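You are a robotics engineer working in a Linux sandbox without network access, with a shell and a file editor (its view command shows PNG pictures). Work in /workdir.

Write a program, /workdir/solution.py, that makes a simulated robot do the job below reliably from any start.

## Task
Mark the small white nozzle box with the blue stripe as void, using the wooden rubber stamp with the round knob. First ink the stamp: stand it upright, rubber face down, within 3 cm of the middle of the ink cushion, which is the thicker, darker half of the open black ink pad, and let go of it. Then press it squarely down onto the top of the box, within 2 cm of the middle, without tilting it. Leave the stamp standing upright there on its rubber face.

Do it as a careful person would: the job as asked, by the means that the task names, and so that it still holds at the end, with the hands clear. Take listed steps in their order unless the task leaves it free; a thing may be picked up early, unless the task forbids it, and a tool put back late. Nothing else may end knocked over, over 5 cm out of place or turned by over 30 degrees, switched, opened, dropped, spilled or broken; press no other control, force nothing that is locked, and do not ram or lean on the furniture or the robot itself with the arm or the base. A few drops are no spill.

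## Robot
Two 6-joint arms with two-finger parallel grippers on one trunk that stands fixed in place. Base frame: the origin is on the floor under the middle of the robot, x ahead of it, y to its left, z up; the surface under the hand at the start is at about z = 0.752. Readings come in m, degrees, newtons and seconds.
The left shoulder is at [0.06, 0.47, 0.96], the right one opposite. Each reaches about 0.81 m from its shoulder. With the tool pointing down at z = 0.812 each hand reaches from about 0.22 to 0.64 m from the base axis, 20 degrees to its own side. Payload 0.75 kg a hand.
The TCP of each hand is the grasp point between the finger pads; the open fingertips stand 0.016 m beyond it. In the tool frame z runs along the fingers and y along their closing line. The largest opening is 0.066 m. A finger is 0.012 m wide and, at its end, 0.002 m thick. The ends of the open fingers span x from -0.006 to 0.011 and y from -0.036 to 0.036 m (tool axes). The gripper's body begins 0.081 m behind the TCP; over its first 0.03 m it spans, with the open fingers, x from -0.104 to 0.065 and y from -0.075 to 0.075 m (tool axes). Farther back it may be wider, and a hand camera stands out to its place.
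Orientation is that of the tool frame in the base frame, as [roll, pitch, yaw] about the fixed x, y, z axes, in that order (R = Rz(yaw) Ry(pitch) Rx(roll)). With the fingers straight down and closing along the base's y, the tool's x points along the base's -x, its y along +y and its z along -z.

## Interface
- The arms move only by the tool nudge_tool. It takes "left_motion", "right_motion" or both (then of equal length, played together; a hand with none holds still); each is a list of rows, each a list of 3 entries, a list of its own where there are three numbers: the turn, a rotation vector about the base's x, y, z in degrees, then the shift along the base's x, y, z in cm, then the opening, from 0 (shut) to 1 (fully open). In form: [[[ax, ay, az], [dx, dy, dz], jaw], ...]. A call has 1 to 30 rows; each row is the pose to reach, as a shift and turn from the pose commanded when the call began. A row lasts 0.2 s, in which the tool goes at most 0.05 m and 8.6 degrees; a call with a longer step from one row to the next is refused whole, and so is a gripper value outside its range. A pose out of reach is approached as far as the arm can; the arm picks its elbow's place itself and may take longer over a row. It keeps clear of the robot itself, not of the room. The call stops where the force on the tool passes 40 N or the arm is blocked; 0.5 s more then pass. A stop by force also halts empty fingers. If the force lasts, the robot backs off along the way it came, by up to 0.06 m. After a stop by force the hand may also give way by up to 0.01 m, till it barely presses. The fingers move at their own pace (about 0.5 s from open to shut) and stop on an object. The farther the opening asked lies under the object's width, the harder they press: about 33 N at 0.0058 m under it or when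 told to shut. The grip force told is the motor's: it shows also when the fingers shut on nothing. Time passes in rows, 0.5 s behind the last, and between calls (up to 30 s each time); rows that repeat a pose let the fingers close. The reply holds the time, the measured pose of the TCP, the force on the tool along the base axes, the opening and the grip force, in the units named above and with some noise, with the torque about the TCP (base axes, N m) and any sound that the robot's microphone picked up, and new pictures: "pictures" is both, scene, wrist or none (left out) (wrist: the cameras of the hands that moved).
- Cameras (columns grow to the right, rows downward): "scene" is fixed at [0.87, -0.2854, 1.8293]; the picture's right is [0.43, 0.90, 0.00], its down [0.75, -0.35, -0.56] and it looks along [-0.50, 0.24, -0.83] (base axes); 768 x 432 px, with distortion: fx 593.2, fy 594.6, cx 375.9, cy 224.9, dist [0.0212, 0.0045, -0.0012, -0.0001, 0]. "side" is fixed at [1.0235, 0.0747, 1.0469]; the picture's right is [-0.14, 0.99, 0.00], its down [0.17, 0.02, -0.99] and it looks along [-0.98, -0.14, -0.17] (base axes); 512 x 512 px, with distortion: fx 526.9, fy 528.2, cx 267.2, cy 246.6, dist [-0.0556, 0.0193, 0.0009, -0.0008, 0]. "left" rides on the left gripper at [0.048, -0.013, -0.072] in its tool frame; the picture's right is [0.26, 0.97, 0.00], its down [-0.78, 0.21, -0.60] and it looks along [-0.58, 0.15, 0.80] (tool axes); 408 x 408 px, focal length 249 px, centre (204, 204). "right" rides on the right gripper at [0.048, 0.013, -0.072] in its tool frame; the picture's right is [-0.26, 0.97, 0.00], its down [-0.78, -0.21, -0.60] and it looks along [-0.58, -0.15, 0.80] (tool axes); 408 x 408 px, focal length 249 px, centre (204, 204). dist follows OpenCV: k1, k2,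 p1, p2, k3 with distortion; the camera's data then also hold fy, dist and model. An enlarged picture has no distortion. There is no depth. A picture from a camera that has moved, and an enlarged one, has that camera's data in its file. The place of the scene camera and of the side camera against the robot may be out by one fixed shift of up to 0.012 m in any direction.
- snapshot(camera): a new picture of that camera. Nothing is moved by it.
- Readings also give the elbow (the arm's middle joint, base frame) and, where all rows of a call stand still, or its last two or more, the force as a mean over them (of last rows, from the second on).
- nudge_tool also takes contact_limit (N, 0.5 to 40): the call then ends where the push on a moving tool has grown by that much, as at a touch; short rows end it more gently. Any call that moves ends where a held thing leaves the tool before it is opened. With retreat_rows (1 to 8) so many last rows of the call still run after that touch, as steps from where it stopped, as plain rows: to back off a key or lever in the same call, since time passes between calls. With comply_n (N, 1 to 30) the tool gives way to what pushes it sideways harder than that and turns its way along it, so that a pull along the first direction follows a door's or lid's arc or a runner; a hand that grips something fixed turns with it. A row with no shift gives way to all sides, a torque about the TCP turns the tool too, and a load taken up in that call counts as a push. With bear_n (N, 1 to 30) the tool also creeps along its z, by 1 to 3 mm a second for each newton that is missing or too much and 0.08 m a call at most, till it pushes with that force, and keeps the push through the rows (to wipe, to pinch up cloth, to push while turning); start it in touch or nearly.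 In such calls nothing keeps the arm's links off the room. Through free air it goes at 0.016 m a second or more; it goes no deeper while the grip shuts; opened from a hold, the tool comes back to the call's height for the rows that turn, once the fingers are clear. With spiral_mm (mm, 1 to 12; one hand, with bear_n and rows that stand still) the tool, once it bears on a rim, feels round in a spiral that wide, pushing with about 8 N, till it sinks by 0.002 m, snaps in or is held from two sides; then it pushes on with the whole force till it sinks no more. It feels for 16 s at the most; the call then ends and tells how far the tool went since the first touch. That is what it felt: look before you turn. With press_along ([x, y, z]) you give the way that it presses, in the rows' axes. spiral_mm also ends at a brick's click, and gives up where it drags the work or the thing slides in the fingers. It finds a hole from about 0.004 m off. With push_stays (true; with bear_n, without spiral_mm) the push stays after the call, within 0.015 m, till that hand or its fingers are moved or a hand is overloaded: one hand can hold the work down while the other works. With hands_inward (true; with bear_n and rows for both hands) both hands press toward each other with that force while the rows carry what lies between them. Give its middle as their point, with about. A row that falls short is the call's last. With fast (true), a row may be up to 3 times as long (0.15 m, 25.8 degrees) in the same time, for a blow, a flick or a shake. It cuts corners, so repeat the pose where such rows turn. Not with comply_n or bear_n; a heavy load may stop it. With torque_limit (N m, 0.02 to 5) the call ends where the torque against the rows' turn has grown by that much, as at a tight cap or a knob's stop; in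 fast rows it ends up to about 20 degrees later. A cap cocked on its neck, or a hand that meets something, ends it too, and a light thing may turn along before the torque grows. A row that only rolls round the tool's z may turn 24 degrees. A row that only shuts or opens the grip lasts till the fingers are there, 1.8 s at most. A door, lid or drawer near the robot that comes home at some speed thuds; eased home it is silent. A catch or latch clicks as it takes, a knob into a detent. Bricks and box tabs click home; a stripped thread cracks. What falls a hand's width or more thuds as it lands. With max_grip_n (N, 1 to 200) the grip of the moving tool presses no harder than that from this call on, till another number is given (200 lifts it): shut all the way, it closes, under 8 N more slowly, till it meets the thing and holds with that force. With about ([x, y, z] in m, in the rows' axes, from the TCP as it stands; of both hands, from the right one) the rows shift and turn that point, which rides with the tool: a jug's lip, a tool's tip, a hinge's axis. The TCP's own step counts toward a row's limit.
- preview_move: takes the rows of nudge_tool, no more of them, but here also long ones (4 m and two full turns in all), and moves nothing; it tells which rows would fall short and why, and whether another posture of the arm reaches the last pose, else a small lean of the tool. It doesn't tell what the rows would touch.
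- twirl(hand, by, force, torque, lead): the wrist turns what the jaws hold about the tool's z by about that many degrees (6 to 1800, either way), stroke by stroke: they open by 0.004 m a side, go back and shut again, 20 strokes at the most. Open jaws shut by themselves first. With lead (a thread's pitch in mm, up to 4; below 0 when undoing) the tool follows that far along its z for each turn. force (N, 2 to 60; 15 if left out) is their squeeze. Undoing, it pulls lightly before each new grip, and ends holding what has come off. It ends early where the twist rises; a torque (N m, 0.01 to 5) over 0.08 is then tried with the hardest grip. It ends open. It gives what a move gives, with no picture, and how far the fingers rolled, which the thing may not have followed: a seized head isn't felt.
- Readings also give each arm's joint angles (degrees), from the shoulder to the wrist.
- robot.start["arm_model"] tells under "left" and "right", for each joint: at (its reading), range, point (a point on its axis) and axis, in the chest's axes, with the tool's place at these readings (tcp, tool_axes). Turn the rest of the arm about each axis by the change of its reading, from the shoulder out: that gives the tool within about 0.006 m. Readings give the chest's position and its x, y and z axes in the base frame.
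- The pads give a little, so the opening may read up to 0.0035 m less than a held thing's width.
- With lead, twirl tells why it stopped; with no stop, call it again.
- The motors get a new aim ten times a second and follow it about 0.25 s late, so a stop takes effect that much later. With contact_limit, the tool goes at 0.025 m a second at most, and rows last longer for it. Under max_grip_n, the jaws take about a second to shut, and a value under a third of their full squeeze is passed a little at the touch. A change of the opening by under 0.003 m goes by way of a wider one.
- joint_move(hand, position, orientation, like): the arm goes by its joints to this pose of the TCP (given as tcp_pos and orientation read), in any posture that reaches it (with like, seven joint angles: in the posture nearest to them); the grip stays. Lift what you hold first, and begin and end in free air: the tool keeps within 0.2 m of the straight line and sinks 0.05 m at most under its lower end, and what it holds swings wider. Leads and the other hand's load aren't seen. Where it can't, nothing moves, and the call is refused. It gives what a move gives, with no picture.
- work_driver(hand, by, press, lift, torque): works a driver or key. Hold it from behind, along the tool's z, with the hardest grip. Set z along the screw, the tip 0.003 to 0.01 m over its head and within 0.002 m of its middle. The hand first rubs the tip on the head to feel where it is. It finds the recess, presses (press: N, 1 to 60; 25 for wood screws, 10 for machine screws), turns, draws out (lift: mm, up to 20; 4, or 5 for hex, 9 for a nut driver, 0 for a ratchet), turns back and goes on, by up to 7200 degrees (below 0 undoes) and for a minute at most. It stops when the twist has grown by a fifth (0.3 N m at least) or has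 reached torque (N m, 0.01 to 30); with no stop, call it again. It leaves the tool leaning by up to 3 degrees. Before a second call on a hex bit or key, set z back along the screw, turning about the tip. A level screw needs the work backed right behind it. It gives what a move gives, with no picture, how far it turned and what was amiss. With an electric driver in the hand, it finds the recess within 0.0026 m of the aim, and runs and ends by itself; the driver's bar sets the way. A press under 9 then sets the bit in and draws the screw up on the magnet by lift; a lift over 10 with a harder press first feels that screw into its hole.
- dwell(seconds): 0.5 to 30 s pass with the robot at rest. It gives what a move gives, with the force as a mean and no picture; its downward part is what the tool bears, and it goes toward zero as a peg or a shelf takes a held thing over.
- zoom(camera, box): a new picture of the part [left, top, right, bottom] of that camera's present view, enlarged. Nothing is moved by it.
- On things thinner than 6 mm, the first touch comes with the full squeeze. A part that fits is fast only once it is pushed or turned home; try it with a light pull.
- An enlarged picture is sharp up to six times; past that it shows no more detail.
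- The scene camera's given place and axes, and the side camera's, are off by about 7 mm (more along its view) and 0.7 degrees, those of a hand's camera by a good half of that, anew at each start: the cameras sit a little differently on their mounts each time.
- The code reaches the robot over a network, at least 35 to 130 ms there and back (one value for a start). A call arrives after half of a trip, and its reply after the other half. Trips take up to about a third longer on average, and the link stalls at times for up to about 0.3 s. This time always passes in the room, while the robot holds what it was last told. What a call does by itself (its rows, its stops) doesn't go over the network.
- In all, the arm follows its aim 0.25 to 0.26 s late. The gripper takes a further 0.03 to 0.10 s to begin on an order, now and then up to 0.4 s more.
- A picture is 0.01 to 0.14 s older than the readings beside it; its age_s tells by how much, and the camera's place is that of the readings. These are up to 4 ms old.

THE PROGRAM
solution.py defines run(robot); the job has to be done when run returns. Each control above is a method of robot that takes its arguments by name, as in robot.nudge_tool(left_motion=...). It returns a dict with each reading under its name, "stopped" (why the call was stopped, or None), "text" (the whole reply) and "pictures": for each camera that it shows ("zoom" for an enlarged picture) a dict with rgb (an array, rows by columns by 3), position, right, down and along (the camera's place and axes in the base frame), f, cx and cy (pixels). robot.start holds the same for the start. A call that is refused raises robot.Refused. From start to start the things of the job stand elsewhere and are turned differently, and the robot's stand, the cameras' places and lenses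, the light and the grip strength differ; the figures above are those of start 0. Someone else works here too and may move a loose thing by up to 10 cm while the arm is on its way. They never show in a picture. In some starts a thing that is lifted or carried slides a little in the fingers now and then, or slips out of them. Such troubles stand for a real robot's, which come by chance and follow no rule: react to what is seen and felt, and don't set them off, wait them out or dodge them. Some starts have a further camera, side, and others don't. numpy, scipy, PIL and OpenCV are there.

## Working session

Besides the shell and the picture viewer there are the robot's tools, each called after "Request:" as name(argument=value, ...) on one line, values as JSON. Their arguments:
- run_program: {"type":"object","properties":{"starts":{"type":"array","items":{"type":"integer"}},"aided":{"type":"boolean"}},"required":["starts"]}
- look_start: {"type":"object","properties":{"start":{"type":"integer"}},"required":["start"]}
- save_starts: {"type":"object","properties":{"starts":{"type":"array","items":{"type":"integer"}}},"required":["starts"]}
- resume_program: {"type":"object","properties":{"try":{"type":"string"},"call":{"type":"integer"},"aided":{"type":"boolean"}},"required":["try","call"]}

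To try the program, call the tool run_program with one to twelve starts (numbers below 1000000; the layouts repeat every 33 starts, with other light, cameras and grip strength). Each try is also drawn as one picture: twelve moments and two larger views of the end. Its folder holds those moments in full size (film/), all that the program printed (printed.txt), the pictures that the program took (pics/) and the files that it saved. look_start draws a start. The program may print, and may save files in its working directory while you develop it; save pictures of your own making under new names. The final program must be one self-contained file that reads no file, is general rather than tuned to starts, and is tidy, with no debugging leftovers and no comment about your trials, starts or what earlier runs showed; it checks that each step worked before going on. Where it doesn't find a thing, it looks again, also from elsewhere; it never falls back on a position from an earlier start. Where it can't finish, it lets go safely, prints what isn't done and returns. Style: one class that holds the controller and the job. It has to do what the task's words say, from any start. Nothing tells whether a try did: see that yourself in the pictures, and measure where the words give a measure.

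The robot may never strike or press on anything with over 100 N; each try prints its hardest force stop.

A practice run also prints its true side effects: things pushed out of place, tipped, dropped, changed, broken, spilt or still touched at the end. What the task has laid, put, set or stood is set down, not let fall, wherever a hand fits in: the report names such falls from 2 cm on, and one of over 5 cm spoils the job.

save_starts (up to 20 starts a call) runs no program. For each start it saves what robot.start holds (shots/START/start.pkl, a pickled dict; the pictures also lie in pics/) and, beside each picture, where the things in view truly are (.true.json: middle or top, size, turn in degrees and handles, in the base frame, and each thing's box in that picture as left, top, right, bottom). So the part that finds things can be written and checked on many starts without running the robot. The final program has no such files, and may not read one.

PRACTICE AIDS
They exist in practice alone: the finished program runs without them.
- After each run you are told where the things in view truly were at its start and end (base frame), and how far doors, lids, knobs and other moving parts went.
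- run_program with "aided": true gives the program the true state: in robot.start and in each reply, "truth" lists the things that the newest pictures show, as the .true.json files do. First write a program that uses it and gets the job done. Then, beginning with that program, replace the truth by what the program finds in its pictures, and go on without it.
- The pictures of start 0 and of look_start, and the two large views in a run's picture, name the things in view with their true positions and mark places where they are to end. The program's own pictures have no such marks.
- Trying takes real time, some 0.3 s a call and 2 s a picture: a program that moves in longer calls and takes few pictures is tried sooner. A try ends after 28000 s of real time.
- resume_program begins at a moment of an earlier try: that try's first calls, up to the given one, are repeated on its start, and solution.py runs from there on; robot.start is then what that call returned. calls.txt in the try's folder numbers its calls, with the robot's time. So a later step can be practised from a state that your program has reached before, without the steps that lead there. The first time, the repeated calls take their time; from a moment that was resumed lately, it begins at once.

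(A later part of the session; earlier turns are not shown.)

Request:
run_program(starts=[275,278,273], aided=true)

```text
start 275: the program ran to its end; ended at 329 s after 111 calls; force stops 0; side effects: none; picture: runs/022_start275/film.png
truly, at the start (base frame, m): rubber stamp middle [0.435, 0.083, 0.791], turned -90.0 degrees; ink pad top [0.353, -0.001, 0.766], turned 112.0 degrees; nozzle box middle [0.358, -0.207, 0.777], turned 114.0 degrees; ink pad middle [0.319, -0.014, 0.76], turned 112.0 degrees; probe switch middle [0.443, 0.27, 0.789], turned to -0.0 degrees (shut 0.0, open 60.0); clear spatter guard middle [0.717, -0.35, 0.787], turned -90.0 degrees; laser height probe middle [0.499, 0.27, 0.767], turned 0.0 degrees
truly, at the end (base frame, m): rubber stamp middle [0.362, -0.204, 0.841], turned -65.0 degrees; ink pad top [0.353, -0.001, 0.766], turned 112.0 degrees; nozzle box middle [0.358, -0.207, 0.777], turned 114.0 degrees; probe switch middle [0.443, 0.27, 0.789], turned to -0.0 degrees (shut 0.0, open 60.0); GAS key middle [0.503, 0.579, 0.812], slid to -0.0 (shut 0.0, open 0.002); CLEAR key middle [0.486, 0.601, 0.812], slid to -0.0 (shut 0.0, open 0.002); HOLD key middle [0.521, 0.556, 0.812], slid to -0.0 (shut 0.0, open 0.002); RUN key middle [0.539, 0.534, 0.812], slid to -0.0 (shut 0.0, open 0.002); pendant enabling button middle [0.555, 0.445, 0.796], slid to -0.0 (shut 0.0, open 0.003); DEL key middle [0.526, 0.597, 0.812], slid to -0.0 (shut 0.0, open 0.002); HOME key middle [0.509, 0.619, 0.812], slid to -0.0 (shut 0.0, open 0.002); REC key middle [0.544, 0.574, 0.812], slid to -0.0 (shut 0.0, open 0.002); laser height probe middle [0.499, 0.27, 0.767], turned 0.0 degrees; SPEED key middle [0.561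, 0.552, 0.812], slid to -0.0 (shut 0.0, open 0.002); pendant stop button middle [0.611, 0.421, 0.836], slid to 0.0 (shut 0.0, open 0.006); Y plus key middle [0.549, 0.614, 0.812], slid to -0.0 (shut 0.0, open 0.002)
truly, parts that move: probe switch turns from 0 (shut) to 60 (open) degrees: -0 at the start, -0 to -0 on the way, -0 at the end; GAS key slides from 0 (shut) to 2 (open) mm: -0 at the start, -0 to -0 on the way, -0 at the end; HOLD key slides from 0 (shut) to 2 (open) mm: -0 at the start, -0 to -0 on the way, -0 at the end; CLEAR key slides from 0 (shut) to 2 (open) mm: -0 at the start, -0 to -0 on the way, -0 at the end; RUN key slides from 0 (shut) to 2 (open) mm: -0 at the start, -0 to -0 on the way, -0 at the end; pendant enabling button slides from 0 (shut) to 3 (open) mm: -0 at the start, -0 to -0 on the way, -0 at the end; DEL key slides from 0 (shut) to 2 (open) mm: -0 at the start, -0 to -0 on the way, -0 at the end; REC key slides from 0 (shut) to 2 (open) mm: -0 at the start, -0 to -0 on the way, -0 at the end
FAULT far 1
relocated left 0.959931088596881
calls 111 views 39 cpu 111

start 278: the program ran to its end; ended at 309 s after 109 calls; force stops 0; side effects: none; picture: runs/022_start278/film.png
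truly, at the start (base frame, m): rubber stamp middle [0.392, -0.02, 0.791], turned -90.0 degrees; ink pad top [0.283, -0.201, 0.766], turned -117.0 degrees; nozzle box middle [0.475, -0.378, 0.777], turned -112.0 degrees; probe switch middle [0.44, 0.082, 0.789], turned to -0.0 degrees (shut 0.0, open 60.0); ink pad middle [0.315, -0.218, 0.76], turned -117.0 degrees; laser height probe middle [0.495, 0.082, 0.767], turned 0.0 degrees; clear spatter guard middle [0.667, -0.45, 0.787], turned -90.0 degrees
truly, at the end (base frame, m): rubber stamp middle [0.476, -0.375, 0.841], turned 70.0 degrees; ink pad top [0.283, -0.201, 0.766], turned -118.0 degrees; nozzle box middle [0.475, -0.378, 0.777], turned -112.0 degrees; CLEAR key middle [0.436, 0.501, 0.812], slid to -0.0 (shut 0.0, open 0.002); GAS key middle [0.453, 0.479, 0.812], slid to -0.0 (shut 0.0, open 0.002); HOLD key middle [0.471, 0.456, 0.812], slid to -0.0 (shut 0.0, open 0.002); HOME key middle [0.459, 0.519, 0.812], slid to -0.0 (shut 0.0, open 0.002); RUN key middle [0.488, 0.434, 0.812], slid to -0.0 (shut 0.0, open 0.002); DEL key middle [0.476, 0.497, 0.812], slid to -0.0 (shut 0.0, open 0.002); REC key middle [0.494, 0.474, 0.812], slid to -0.0 (shut 0.0, open 0.002); SPEED key middle [0.511, 0.452, 0.812], slid to -0.0 (shut 0.0, open 0.002); Y plus key middle [0.499, 0.515, 0.812], slid to -0.0 (shut 0.0, open 0.002); X plus key middle [0.517, 0.492, 0.812], slid to -0.0 (shut 0.0, open 0.002); RESET key middle [0.534, 0.47, 0.812], slid to -0.0 (shut 0.0, open 0.002); Y minus key middle [0.522, 0.532, 0.812], slid to -0.0 (shut 0.0, open 0.002); pendant stop button middle [0.56, 0.321, 0.836], slid to 0.0 (shut 0.0, open 0.006)
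truly, parts that move: probe switch turns from 0 (shut) to 60 (open) degrees: -0 at the start, -0 to -0 on the way, -0 at the end; CLEAR key slides from 0 (shut) to 2 (open) mm: -0 at the start, -0 to -0 on the way, -0 at the end; GAS key slides from 0 (shut) to 2 (open) mm: -0 at the start, -0 to -0 on the way, -0 at the end; HOLD key slides from 0 (shut) to 2 (open) mm: -0 at the start, -0 to -0 on the way, -0 at the end; HOME key slides from 0 (shut) to 2 (open) mm: -0 at the start, -0 to -0 on the way, -0 at the end; RUN key slides from 0 (shut) to 2 (open) mm: -0 at the start, -0 to -0 on the way, -0 at the end; DEL key slides from 0 (shut) to 2 (open) mm: -0 at the start, -0 to -0 on the way, -0 at the end; REC key slides from 0 (shut) to 2 (open) mm: -0 at the start, -0 to -0 on the way, -0 at the end
FAULT far 1
relocated right 0.959931088596881
calls 109 views 40 cpu 94

start 273: the program ran to its end; ended at 395 s after 109 calls; force stops 0; side effects: none; picture: runs/022_start273/film.png
truly, at the start (base frame, m): rubber stamp middle [0.351, 0.085, 0.791], turned -90.0 degrees; ink pad top [0.447, -0.23, 0.766], turned -36.0 degrees; nozzle box middle [0.443, -0.408, 0.777], turned 155.0 degrees; probe switch middle [0.44, 0.148, 0.789], turned to -0.0 degrees (shut 0.0, open 60.0); laser height probe middle [0.496, 0.148, 0.767], turned 0.0 degrees; ink pad middle [0.468, -0.2, 0.76], turned -36.0 degrees; clear spatter guard middle [0.667, -0.35, 0.787], turned -90.0 degrees
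truly, at the end (base frame, m): rubber stamp middle [0.444, -0.409, 0.841], turned 154.0 degrees; ink pad top [0.447, -0.229, 0.766], turned -36.0 degrees; nozzle box middle [0.443, -0.408, 0.777], turned 155.0 degrees; ink pad middle [0.468, -0.2, 0.76], turned -36.0 degrees; probe switch middle [0.44, 0.148, 0.789], turned to -0.0 degrees (shut 0.0, open 60.0); laser height probe middle [0.496, 0.148, 0.767], turned 0.0 degrees
truly, parts that move: probe switch turns from 0 (shut) to 60 (open) degrees: -0 at the start, -0 to -0 on the way, -0 at the end; pendant mode switch turns from 0 (shut) to 60 (open) degrees: 0 at the start, 0 to 0 on the way, 0 at the end; pendant enabling button slides from 0 (shut) to 3 (open) mm: -0 at the start, -0 to -0 on the way, -0 at the end; pendant stop button slides from 0 (shut) to 6 (open) mm: 0 at the start, 0 to 0 on the way, 0 at the end; vise screw turns from 0 (shut) to 360 (open) degrees: 0 at the start, 0 to 0 on the way, 0 at the end; vise jaw slides from -70 (shut) to 36 (open) mm: 0 at the start, 0 to 0 on the way, 0 at the end; HOLD key slides from 0 (shut) to 2 (open) mm: -0 at the start, -0 to -0 on the way, -0 at the end; RUN key slides from 0 (shut) to 2 (open) mm: -0 at the start, -0 to -0 on the way, -0 at the end
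FAULT far 0
relocated left 0.959931088596881
calls 109 views 39 cpu 186
```

```bash
cd /workdir; ls dev; wc -l dev/p*.py; cat dev/build.sh
```

```text
A.pkl
B.pkl
aided1.py
build.sh
common.py
f2.py
ff.py
ff2.py
ff3.py
fitw.py
fobs.pkl
fs.sh
g0.py
h1.pkl
h2.pkl
mkdata.py
o1.txt
o2.txt
p1_geom.py
p2_v2.py
p2_vision.py
p2a.py
p2b.py
p3_job.py
p3_old.py
p3_v2.py
p3_v3.py
p4_dev.py
p5_fault.py
s1.png
s2.png
shape.pkl
show.py
sm.py
sv.py
t_all.pkl
t_all.py
t_all2.py
t_cmp.py
t_doubt.py
t_flat.py
t_force.py
t_grid.py
t_hold.py
t_hold2.py
t_hov.py
t_j.py
t_lie.py
t_lieplan.py
t_map.py
t_plan.py
t_plan2.py
t_plan3.py
t_pre.py
t_sing.py
t_slide.py
t_st.py
t_st2.py
t_st3.py
t_x.py
tm.py
tr.log
tr.sh
tr_b.pkl
tr_c.pkl
train.py
v0.py
v1.py
v2.py
v3.py
x_pivot.py
   275 dev/p1_geom.py
   242 dev/p2_v2.py
   250 dev/p2_vision.py
   108 dev/p2a.py
    95 dev/p2b.py
   649 dev/p3_job.py
   453 dev/p3_old.py
   575 dev/p3_v2.py
   613 dev/p3_v3.py
    60 dev/p4_dev.py
    38 dev/p5_fault.py
  3358 total
#!/bin/bash
# build.sh [dev [fault,fault]]
cd /workdir/dev
{ cat p1_geom.py p2_vision.py p3_job.py; [ "$1" = dev ] && cat p4_dev.py; [ -n "$2" ] && sed "s/FAULTLIST/'$2'.split(',')/" p5_fault.py; } | grep -v '# DEV$' > ../solution.py
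python3 -m py_compile ../solution.py; rm -rf ../__pycache__; wc -l ../solution.py
```

```bash
cd /workdir/dev; cat p1_geom.py p2_vision.py
```

```text
"""Ink a rubber stamp on its pad and leave it pressed onto the nozzle box.

The table's hole grid tells how each camera truly lies, so that all pictures,
and the hands that carry two of the cameras, share one frame. Things are found
by matching models of their shape and colours. Poses are 4x4 matrices in that
frame; lengths are in metres and angles in radians.
"""
from itertools import product
from types import SimpleNamespace

import cv2
import numpy as np
from numpy.linalg import inv, norm
from scipy.optimize import least_squares
from scipy.spatial.transform import Rotation

TABLE_Z = 0.752
HOLE_PITCH = 0.05
WORK_AREA = np.array([[0.17, -0.55], [0.73, 0.45]])
UP = np.array([0.0, 0.0, 1.0])

SIDE = {"left": 1, "right": -1}
SHOULDER = {hand: np.array([0.06, 0.47 * side, 0.96]) for hand, side in SIDE.items()}
UPPER_ARM, FOREARM, HAND_LENGTH = 0.306, 0.300, 0.200
FULL_OPENING = 0.066
BASE_PLATE = ((-0.20, 0.18), (-0.62, 0.62), (0.775, 0.835))
GRIPPER_BODY = ((-0.104, 0.065), (-0.075, 0.075), (-0.14, -0.081))
# The two long outline edges of a finger in tool axes, y counted from its pad.
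FINGER_EDGES = np.array([[[0.0090, -0.0010, 0.016], [0.0182, 0.0203, -0.03]],
                         [[0.0027, -0.0020, 0.016], [-0.0132, 0.0023, -0.03]]])


# ---------------------------------------------------------------- geometry

def wrap(value, period=2 * np.pi):
    return (value + period / 2) % period - period / 2


def turn(vector):
    return Rotation.from_rotvec(vector).as_matrix()


def turn_vector(matrix):
    return Rotation.from_matrix(matrix).as_rotvec()


def pose(position, axes):
    result = np.eye(4)
    result[:3, :3], result[:3, 3] = axes, position
    return result


def level_pose(x, y, z, yaw):
    return pose([x, y, z], turn(yaw * UP))


def tool_pose(position, heading, lean):
    """A hand whose camera faces `heading`, its fingers leaning that way from straight down."""
    return pose(position, turn(heading * UP) @ turn([0, np.pi - lean, 0]))


def shifted(frame, shift):
    return pose(frame[:3, 3] + shift, frame[:3, :3])


def turned(frame, vector, pivot):
    rotation = turn(vector)
    return pose(pivot + rotation @ (frame[:3, 3] - pivot), rotation @ frame[:3, :3])


def place(frame, points):
    return np.asarray(points) @ frame[:3, :3].T + frame[:3, 3]


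def angle_between(a, b):
    return norm(turn_vector(a[:3, :3] @ b[:3, :3].T))


def yaw_of(frame):
    return np.arctan2(-frame[0, 1], frame[1, 1])


def tilt_of(frame):
    return np.arccos(np.clip(frame[2, 2], -1, 1))


def apart(a, b):
    """Level distance between two poses."""
    return norm(a[:2, 3] - b[:2, 3])


def in_work_area(points, margin=0.0):
    return np.all((points[..., :2] > WORK_AREA[0] + margin) & (points[..., :2] < WORK_AREA[1] - margin), axis=-1)


def corners(ranges):
    return np.array(list(product(*ranges)), float)


def lattice(*axes):
    return np.stack(np.meshgrid(*axes, indexing="ij"), -1).astype(float)


# ---------------------------------------------------------------- pictures

def make_view(picture):
    """A picture with its camera model; `clear` marks the pixels that the robot does not hide."""
    rgb = np.ascontiguousarray(picture["rgb"])
    axes = np.array([picture["right"], picture["down"], picture["along"]], float).T
    return SimpleNamespace(
        rgb=rgb, clear=np.ones(rgb.shape[:2], np.uint8),
        frame=pose(picture["position"], Rotation.from_matrix(axes).as_matrix()),
        focal=picture["f"], centre=np.array([picture["cx"], picture["cy"]]) - 0.5)


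def depth_of(view, points):
    return (points - view.frame[:3, 3]) @ view.frame[:3, 2]


def project(view, points):
    local = (points - view.frame[:3, 3]) @ view.frame[:3, :3]
    flat = local[..., :2] / np.maximum(local[..., 2:], 1e-3)
    return np.clip(flat * view.focal + view.centre, -2e4, 2e4)


def point_at(view, pixel, z):
    """Where the ray of a pixel meets the level z; None if it never does."""
    ray = view.frame[:3, :3] @ np.append((pixel - view.centre) / view.focal, 1)
    reach = (z - view.frame[2, 3]) / ray[2]
    return view.frame[:3, 3] + reach * ray if reach > 0 else None


def sample(image, pixels):
    """The image at a table of pixel positions; zero outside it."""
    return cv2.remap(image, pixels.astype(np.float32), None, cv2.INTER_LINEAR)


def fill_hull(mask, pixels, value):
    hull = cv2.convexHull(np.round(pixels * 16).astype(np.int32))
    cv2.fillConvexPoly(mask, hull, value, shift=4)


def hide(view, solids):
    """Mark the pixels behind convex solids, each given by its corners, as unusable."""
    for solid in solids:
        depth = depth_of(view, solid)
        front, back = depth > 0.02, depth <= 0.02
        if front.any():
            share = (depth[front, None] - 0.02) / (depth[front, None] - depth[back])
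            cut = solid[front, None] + share[..., None] * (solid[back] - solid[front, None])
            fill_hull(view.clear, project(view, np.vstack([solid[front], cut.reshape(-1, 3)])), 0)


def finger_edges(opening):
    """Outline edges of both fingers in tool axes: [finger, edge, end, xyz]."""
    return np.array([(FINGER_EDGES + [0, opening / 2, 0]) * [1, side, 1] for side in (1, -1)])


def hide_own_fingers(view, tool, opening):
    covered = np.zeros_like(view.clear)
    for ends in project(view, place(tool, finger_edges(opening))):
        fill_hull(covered, np.vstack([ends[:, 0], ends[:, 0] + 12 * (ends[:, 1] - ends[:, 0])]), 1)
    view.clear[cv2.dilate(covered, np.ones((9, 9), np.uint8)) > 0] = 0


def arm_solids(hand, elbow, tool, opening):
    """Rough convex shapes of an arm, for telling what it hides."""
    shoulder, wrist = SHOULDER[hand], place(tool, [0, 0, -HAND_LENGTH])
    ball = np.vstack([np.eye(3), -np.eye(3), 0.58 * corners([(-1, 1)] * 3)])
    links = ((shoulder - 0.13 * UP, 0.11, shoulder, 0.06), (shoulder, 0.05, elbow, 0.06),
             (elbow, 0.05, wrist, 0.04), (wrist, 0.045, place(tool, [0, 0, -0.12]), 0.05))
    solids = [np.vstack([a + ball * ra, b + ball * rb]) for a, ra, b, rb in links]
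    solids.append(place(tool, corners(GRIPPER_BODY)))
    for side in (1, -1):
        tip = corners(((-0.008, 0.013), (-0.003, 0.005), (0.018,)))
        root = corners(((-0.033, 0.033), (-0.003, 0.035), (-0.081,)))
        solids.append(place(tool, (np.vstack([tip, root]) + [0, opening / 2, 0]) * [1, side, 1]))
    return solids


MOUNT_SHIFTS = lattice(np.arange(-10, 10.1, 0.5), np.arange(-10, 10.1, 0.5),
                       np.arange(-11, 11.1, 1.0)).reshape(-1, 3) / 1000


def mount_evidence(view, tool):
    """How well the open fingers' outline fits for each of MOUNT_SHIFTS (camera axes)."""
    edges = place(tool, finger_edges(FULL_OPENING))
    grey = cv2.GaussianBlur(np.log(view.rgb.mean(2, dtype=np.float32) + 10), (0, 0), 1.3)
    shifts = MOUNT_SHIFTS @ view.frame[:3, :3].T
    evidence = np.zeros(len(shifts))
    for finger in edges:
        middle = project(view, finger).mean((0, 1))
        for tip, root in finger:
            start, end = project(view, np.array([tip, root]))
            normal = np.array([end[1] - start[1], start[0] - end[0]]) / norm(end - start)
            normal *= 2 * np.sign(normal @ ((start + end) / 2 - middle))
            points = tip + np.linspace(0.2, 0.9, 10)[:, None] * (root - tip)
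            pixels = project(view, points - shifts[:, None]).reshape(41, -1, 2)
            step = np.tanh(8 * (sample(grey, pixels + normal) - sample(grey, pixels - normal)))
            evidence += np.maximum(step, -0.5 * step).reshape(-1, 10).mean(1)
    return evidence


# ---------------------------------------------------------------- hole grid

def table_holes(view):
    """Small, lone spots on grey ground, placed on the table's level, the clearest first."""
    eye = view.frame[:3, 3]
    height = eye[2] - TABLE_Z
    middle, half = eye[:2] + 1.2 * height * view.frame[:2, 2], min(0.1 + 2 * height, 0.5)
    span = np.arange(-half, half, 0.001)
    points = lattice(middle[0] + span, middle[1] + span, [TABLE_Z])[:, :, 0]
    pixels = project(view, points)
    colour = sample(view.rgb, pixels)
    grey = cv2.cvtColor(colour, cv2.COLOR_RGB2GRAY)
    ground = cv2.medianBlur(grey, 21).astype(np.float32)
    contrast = np.abs(grey - ground) / (ground + 30)
    inner = cv2.GaussianBlur(contrast, (0, 0), 2.5)
    radius = norm(lattice(np.arange(-13, 14), np.arange(-13, 14)), axis=-1)
    ring = ((radius > 8.5) & (radius < 13)).astype(np.float32)
    quality = inner / (cv2.filter2D(contrast, -1, ring / ring.sum()) + 0.01)
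    usable = cv2.erode(sample(view.clear, pixels), np.ones((15, 15), np.uint8), borderValue=0)
    peaks = (inner == cv2.dilate(inner, np.ones((21, 21), np.uint8))) & (quality > 2.2) & (usable > 0)
    holes = []
    for i, j in sorted(zip(*np.nonzero(peaks)), key=lambda at: -quality[at]):
        window = np.s_[i - 6:i + 7, j - 6:j + 7]
        tint = colour[window].mean((0, 1)) + 10
        if norm(points[i, j] - eye) < 4 * height and tint.max() < 1.3 * tint.min():
            weight = np.minimum(contrast[window] / inner[i, j], 1) ** 2
            holes.append(np.tensordot(weight, points[window], 2) / weight.sum())
    return np.array(holes[:150]).reshape(-1, 3)


def fit_grid(view, doubt, least):
    """The camera's turn (up to `doubt`) and rise that put the holes on a square grid.

    Returns them with the place of one hole, or None if fewer than `least` holes fit.
    """
    eye = view.frame[:3, 3]
    rays = table_holes(view) - eye
    if len(rays) < least:
        return None
    height = eye[2] - TABLE_Z
    rays /= norm(rays, axis=1, keepdims=True)
    weight = rays[:, 2] ** 2 * np.exp(-np.arange(len(rays)) / 60)
    steps = np.linspace(-doubt, doubt, 13)
    turns = lattice(steps, steps, steps).reshape(-1, 3)
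    bent = np.einsum("kij,nj->kni", turn(turns), rays)
    slopes = (bent[..., :2] / -bent[..., 2:]).astype(np.float32)

    def misses(x):
        bent = rays @ turn(x[:3]).T
        spots = bent[:, :2] / -bent[:, 2:] * (height + x[3])
        return wrap(spots - x[4:], HOLE_PITCH) * -rays[:, 2:] / (0.0005 + 0.002 * height)

    def residuals(x):
        return np.concatenate([misses(x).ravel(), 2 * x[:3] / doubt, [x[3] / 0.008]])

    guesses = []
    for rise in np.arange(-0.02, 0.021, 0.005):
        phase = np.float32(2 * np.pi * (height + rise) / HOLE_PITCH) * slopes
        order = (weight @ np.cos(phase) + 1j * (weight @ np.sin(phase))) / weight.sum()
        merit = np.abs(order).sum(1) - 0.02 * norm(turns, axis=1) / doubt - 2 * abs(rise)
        k = merit.argmax()
        guesses.append((merit[k], np.r_[turns[k], rise, np.angle(order[k]) * HOLE_PITCH / (2 * np.pi)]))
    best, best_count = None, max(least - 1, 0.35 * len(rays))
    for _, x in sorted(guesses, key=lambda guess: -guess[0])[:3]:
        for scale in (3, 1):
            x = least_squares(residuals, x, loss="cauchy", f_scale=scale, x_scale=0.01, max_nfev=30).x
        count = np.sum(norm(misses(x), axis=1) < 1.5)
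        if count > best_count and np.abs(x[:3]).max() < 1.3 * doubt and abs(x[3]) < 0.035:
            best, best_count = x, count
    if best is None:
        return None
    return SimpleNamespace(turn=best[:3], rise=best[3], hole=eye[:2] + best[4:], count=best_count)
from p1_geom import *  # DEV


# ---------------------------------------------------------------- pad and box

def outline(x0, x1, y0, y1, width, signs=(1, 1)):
    """The four strips along a rectangle's sides."""
    w = width / 2
    return ([(x0, x1, y - w, y + w, signs[0]) for y in (y0, y1)]
            + [(x - w, x + w, y0, y1, signs[1]) for x in (x0, x1)])


# A flat thing's look is a list of terms: (level, cue, weight, rectangles). A rectangle is
# (x from, x to, y from, y to, sign), in mm from the middle of the face that takes the stamp.
PAD = SimpleNamespace(
    name="ink cushion", top=0.766, face=(0.048, 0.029), tolerance=0.02, push=6, terms=[
        (0.766, "light", -16, [(-46, 46, -27, 27, 1)]),
        (0.766, "rough", -50, [(-43, 43, -24, 24, 1)]),
        (0.766, "line", 29, outline(-51.5, 51.5, -32.5, 32.5, 3, (-1, -1))
         + outline(-55, 55, -36, 36, 3) + outline(-47, 47, -28, 28, 3)),
        (0.766, "edge", 28, outline(-52, 52, -33, 33, 6, (-1, 1))),
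        (0.766, "known", -14, [(-55, 55, -36, 112, 1)]),
        (0.758, "light", 2, [(-46, 46, 48, 98, 1)]),
        (0.758, "edge", 13, outline(-53, 53, 39, 107, 7, (-1, 1))[1:])])
BOX = SimpleNamespace(
    name="nozzle box", top=0.802, face=(0.045, 0.030), tolerance=0.015, push=12, terms=[
        (0.802, "blue", 9, [(-45, 45, 16, 30, 1)]),
        (0.802, "blue", -20, [(-45, 45, -30, 14, 1)]),
        (0.802, "colour", -28, [(-60, 60, 33, 90, 1), (-60, -47, 10, 33, 1), (47, 60, 10, 33, 1)]),
        (0.802, "red", 14, [(-26, 26, -23, -11, 1)]),
        (0.802, "light", 9, [(-45, 45, -30, -24, 1), (-45, 45, -10, -5, 1), (-45, 45, 12, 15, 1)]),
        (0.802, "rough", 6, [(-39, 39, -4, 11, 1)]),
        (0.802, "edge", 40, outline(-45, 45, -30, 30, 4, (-1, 1)) + [(-45, 45, 14, 18, -1)]),
        (0.802, "known", -30, [(-45, 45, -30, 30, 1)])])


def blur(image, sigma):
    return cv2.GaussianBlur(image, (0, 0), sigma)


def tones_of(view):
    """Each pixel's brightness, red and blue as logs, free of the camera's colour cast."""
    logs = np.log(blur(view.rgb.astype(np.float32), 0.6) + 4)
    tint = logs[..., [0, 2]] - logs[..., [1]]
    grey = (np.abs(tint).max(2) < 0.25) & (view.clear > 0) & (np.abs(logs[..., 1] - 4.5) < 1)
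    return np.dstack([logs.mean(2), tint - (np.median(tint[grey], axis=0) if grey.any() else 0)])


def level_cues(view, xs, ys, z):
    """What a picture shows on a level, in 1 mm cells; each cue is zero where nothing is seen."""
    points = lattice(xs, ys, [z])[:, :, 0]
    pixels = project(view, points)
    distance = np.linalg.norm(points - view.frame[:3, 3], axis=-1)
    grain = distance ** 1.5 / np.sqrt(view.frame[2, 3] - z) / view.focal
    clear = ((sample(view.clear, pixels) > 0) & (grain < 0.004)).astype(np.float32)
    tones = blur(tones_of(view), max(0.0004 / grain.min(), 0.3))
    light, red, blue = np.moveaxis(sample(tones, pixels), -1, 0)

    def mean_light(size):
        return cv2.blur(light * clear, (size, size)) / (cv2.blur(clear, (size, size)) + 1e-4)

    along_x, along_y = np.gradient(blur(light, 0.9))
    power = along_x ** 2 + along_y ** 2 + 0.0004
    blueness, redness = np.clip((blue - red - 0.2) / 0.3, 0, 1), np.clip((red - 0.1) / 0.15, 0, 1)
    cues = {"known": 1, "light": np.tanh((light - mean_light(101)) / 0.3),
            "line": np.tanh((blur(light, 0.7) - mean_light(9)) / 0.1),
            "rough": 1 - 0.0004 / power, "edge": (along_x ** 2 - along_y ** 2) / power,
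            "slanted edge": 2 * along_x * along_y / power,
            "blue": blueness, "red": redness, "colour": np.maximum(blueness, redness)}
    known = cv2.erode(clear, np.ones((5, 5), np.uint8))
    return {name: cue * known for name, cue in cues.items()}


def stencil(rectangles, reach):
    """A term's rectangles as a picture of 1 mm cells around the thing's origin, of unit weight."""
    span = np.arange(-reach, reach + 1)

    def cover(low, high):
        return np.clip(np.minimum(span - low, high - span) + 0.5, 0, 1)

    total = sum(sign * np.outer(cover(x0, x1), cover(y0, y1)) for x0, x1, y0, y1, sign in rectangles)
    return (total / np.abs(total).sum()).astype(np.float32)


def find_flat(thing, view, middle, half, yaws=np.radians(np.arange(0, 360, 5))):
    """The pose that fits the pad or box best within `half` of `middle`.

    Its merit is about 15 for a clear and whole view; `shown` is the share of its face in view.
    """
    step, reach = 3, 126
    counts = np.ceil(np.broadcast_to(half, 2) * 1000 / step).astype(int)
    xs, ys = (m + np.arange(-n * step - reach, n * step + reach + 1) / 1000 for m, n in zip(middle, counts))

    def coarse(image):
        return cv2.blur(image, (step, step))[::step, ::step].astype(np.float32)

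    levels = {z: level_cues(view, xs, ys, z) for z in {term[0] for term in thing.terms}}
    merit = np.zeros((len(yaws), *(2 * counts + 1)), np.float32)
    for z, name, weight, rectangles in thing.terms:
        cue, slanted = coarse(levels[z][name]), coarse(levels[z]["slanted edge"])
        mask = weight * step ** 2 * coarse(stencil(rectangles, reach))
        for k, yaw in enumerate(yaws):
            spin = cv2.getRotationMatrix2D((reach // step,) * 2, np.degrees(yaw), 1)
            seen = np.float32(cue * np.cos(2 * yaw) + slanted * np.sin(2 * yaw)) if name == "edge" else cue
            merit[k] += cv2.matchTemplate(seen, cv2.warpAffine(mask, spin, mask.shape), cv2.TM_CCORR)
    k, *cell = np.unravel_index(merit.argmax(), merit.shape)
    found = level_pose(*(middle + (cell - counts) * step / 1000), thing.top, yaws[k])
    face = lattice(*(np.linspace(-size, size, 9) for size in thing.face), [0])[:, :, 0]
    return SimpleNamespace(pose=found, merit=merit.max(), shown=sample(view.clear, project(view, place(found, face))).mean())


# ---------------------------------------------------------------- stamp

# The stamp's axes start in the middle of its rubber face; z runs up the handle.
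KNOB = np.array([0.0, 0.0, 0.061])
HANDLE = ((17, 8.1), (34, 7.0), (44, 9.7), (55, 14.8), (62, 15.5), (69, 13.2), (74, 8.2), (78, 1.0))
CIRCLE = np.array([[np.cos(a), np.sin(a), 0] for a in np.radians(np.arange(0, 360, 15))])
RINGS = np.array([radius * CIRCLE + z * UP for z, radius in HANDLE]) / 1000
STAMP_BLOCK = np.vstack([corner + 0.002 * np.vstack([CIRCLE[::3], UP])
                         for corner in corners(((-0.0281, 0.0281), (-0.0128, 0.0128), (0.0037, 0.0153)))])
STAMP_HANDLE = [rings.reshape(-1, 3) for rings in (RINGS[:2], RINGS[1:3], RINGS[2:])]
STAMP_RUBBER = corners(((-0.0295, 0.0295), (-0.0142, 0.0142), (0.0, 0.002)))
STAMP_LABEL = corners(((-0.0254, 0.0254), (0.0148,), (0.0, 0.0134)))
STAMP_BOUNDS = [corners(((-0.033, 0.033), (-0.018, 0.018), (-0.002, 0.020))),
                corners(((-0.012, 0.012), (-0.012, 0.012), (0.020, 0.045))),
                corners(((-0.017, 0.017), (-0.017, 0.017), (0.045, 0.080)))]
# How it can rest (standing, on a long side, on an end), at any yaw, with its origin over the floor.
POSTURES = (([0, 0, 0], 0.0, 180), ([np.pi / 2, 0, 0], 0.015, 360), ([0, 1.87, 0], 0.034, 360))
RESTS = [(kind, pose(height * UP, turn(yaw * UP) @ turn(tip))) for kind, (tip, height, sweep) in enumerate(POSTURES)
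         for yaw in np.radians(np.arange(0, sweep, 20))]


def lies(stamp):
    return tilt_of(stamp) > 0.8


def wood_in(view):
    """How much each pixel looks like the stamp's wood, from 0 to 1."""
    light, red, blue = np.moveaxis(tones_of(view), -1, 0)
    warmth = red - blue
    hue = red / np.maximum(warmth, 0.1)
    small = np.ones((3, 3), np.uint8)
    woody = (warmth > 0.32) & (hue < 0.58) & ((hue > 0.24) | (view.rgb[..., 0] > 240))
    woody = cv2.morphologyEx(woody.astype(np.float32), cv2.MORPH_OPEN, small)
    # Unlike their ratio, the difference of red and blue falls to a half just at a blurred edge.
    excess = np.exp(light - (red + blue) / 3) * (np.exp(red) - np.exp(blue))
    nearby = cv2.dilate(excess * woody, small, iterations=2)
    edges = np.clip(2 * excess / (nearby + 1e-3) - 0.5, 0, 1) * (nearby > 0)
    return np.maximum(edges, cv2.erode(woody * np.clip(4 * warmth - 1.2, 0, 1), small)).astype(np.float32)


def stamp_window(view, wood, middle):
    """The wood and the clear pixels around a point in cells of about 1 mm, and a painter of stamps."""
    zoom = max(depth_of(view, middle), 0.03) / view.focal / 0.001
    offset = 70 - zoom * project(view, middle)
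    pixels = (lattice(np.arange(140), np.arange(140))[..., ::-1] - offset) / zoom

    def paint(stamp, labelled):
        canvas = np.zeros((420, 420), np.uint8)
        _, across, above = place(inv(stamp), view.frame[:3, 3])
        foot, handle = [(STAMP_BLOCK, 255)], [(solid, 255) for solid in STAMP_HANDLE]
        if labelled and abs(across) > STAMP_LABEL[0, 1]:
            foot.append((STAMP_LABEL * [1, np.sign(across), 1], 0))
        for solid, value in foot + handle if above > 0 else handle + foot + [(STAMP_RUBBER, 0)]:
            fill_hull(canvas, 3 * (zoom * project(view, place(stamp, solid)) + offset) + 1, value)
        return cv2.resize(canvas, (140, 140), interpolation=cv2.INTER_AREA) / np.float32(255)

    return sample(blur(wood, max(0.4 / zoom, 0.3)), pixels), sample(view.clear.astype(np.float32), pixels), paint


def overlap_of(shape, wood, known):
    near = known * (blur(shape, 5) > 0.02)
    return np.sum(np.minimum(shape, wood) * near) / (np.sum(np.maximum(shape, wood) * near) + 100)


def fit_stamp(view, guess, doubt, axes=np.eye(3)):
    """Fit the stamp's outline; `doubt` tells how far the knob may shift and turn along `axes`.

    The white label is on one long side only, so the side in view is tried with and without it.
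    """
    wood, known, paint = stamp_window(view, wood_in(view), place(guess, 0.04 * UP))

    def moved(x):
        return shifted(turned(guess, axes @ x[3:], place(guess, KNOB)), axes @ x[:3])

    def residuals(x, softness, labelled):
        misses = blur((paint(moved(x), labelled) - wood) * known, softness)[::2, ::2].ravel()
        return np.concatenate([0.7 * np.sqrt(softness) * misses / (1 + 10 * misses ** 2) ** 0.25, x / doubt])

    def slopes(x, softness, labelled):
        steps = np.diag([0.0003] * 3 + [0.006] * 3) * softness
        return np.array([(residuals(x + step, softness, labelled) - residuals(x - step, softness, labelled))
                         / (2 * step.sum()) for step in steps]).T

    fits = []
    for labelled in (True, False):
        x = np.zeros(6)
        for softness in (4.0, 1.0):
            result = least_squares(residuals, x, slopes, args=(softness, labelled),
                                   x_scale=[0.003] * 3 + [0.06] * 3, max_nfev=12, ftol=2e-3)
            x = result.x
        fits.append((result.cost, moved(x)))
    stamp = min(fits, key=lambda fit: fit[0])[1]
    shape = paint(stamp, False)
    long_side = cv2.dilate(shape - paint(stamp, True), np.ones((5, 5), np.uint8))
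    return SimpleNamespace(pose=stamp, overlap=overlap_of(shape, wood, known * (1 - long_side)),
                           shown=np.sum(shape * known) / (np.sum(shape) + 1))


def stamp_guesses(view):
    """Resting poses that match a patch of wood, as (score, kind of rest, pose)."""
    wood = wood_in(view)
    _, _, stats, middles = cv2.connectedComponentsWithStats(
        cv2.morphologyEx(np.uint8(wood > 0.5) * view.clear, cv2.MORPH_CLOSE, np.ones((5, 5), np.uint8)))
    blobs = np.argsort(-stats[1:, cv2.CC_STAT_AREA])[:12] + 1
    for blob, floor in product(blobs, (TABLE_Z, PAD.top, BOX.top)):
        middle = point_at(view, middles[blob], floor + 0.035)
        if middle is None or not in_work_area(middle):
            continue
        if not 300 < stats[blob, cv2.CC_STAT_AREA] * (1000 * depth_of(view, middle) / view.focal) ** 2 < 5000:
            continue
        seen, known, paint = stamp_window(view, wood, middle)
        for kind, rest in RESTS:
            bulk = place(rest, 0.035 * UP)
            guess = shifted(rest, point_at(view, middles[blob], floor + bulk[2]) - bulk)
            shape = paint(guess, True)[20:-20, 20:-20]
            _, score, _, cell = cv2.minMaxLoc(cv2.matchTemplate((2 * seen - 1) * known, shape, cv2.TM_CCORR))
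            pixel = project(view, middle + view.frame[:3, :2] @ (np.array(cell) - 20) / 1000)
            centre = point_at(view, pixel, floor + bulk[2])
            if centre is not None:
                yield score / (np.sum(seen * known) + 300), kind, shifted(rest, centre - bulk)


def find_stamp(view):
    """The stamp at rest on the table, the pad or the box, or propped on a rim; None if it does not show."""
    guesses = sorted(stamp_guesses(view), key=lambda guess: -guess[0])
    fits = []
    for wanted, sway in enumerate((0.02, 0.05, 0.05)):
        if not any(fit.overlap > 0.85 and fit.shown > 0.7 for fit in fits):
            fits += [fit_stamp(view, guess, [0.03, 0.03, 0.003, sway, sway, 0.5])
                     for guess in [guess for _, kind, guess in guesses if kind == wanted][:2]]
    best = max(fits, key=lambda fit: fit.overlap + 0.1 * fit.shown - 0.03 * tilt_of(fit.pose), default=None)
    if best and best.overlap < 0.85:
        propped = fit_stamp(view, best.pose, [0.03, 0.03, 0.008, 0.3, 0.3, 0.5])
        best = propped if propped.overlap > best.overlap + 0.04 else best
    return best if best and best.overlap > 0.55 else None


def hide_stamp(view, stamp):
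    hide(view, [place(stamp, solid) for solid in STAMP_BOUNDS])
```

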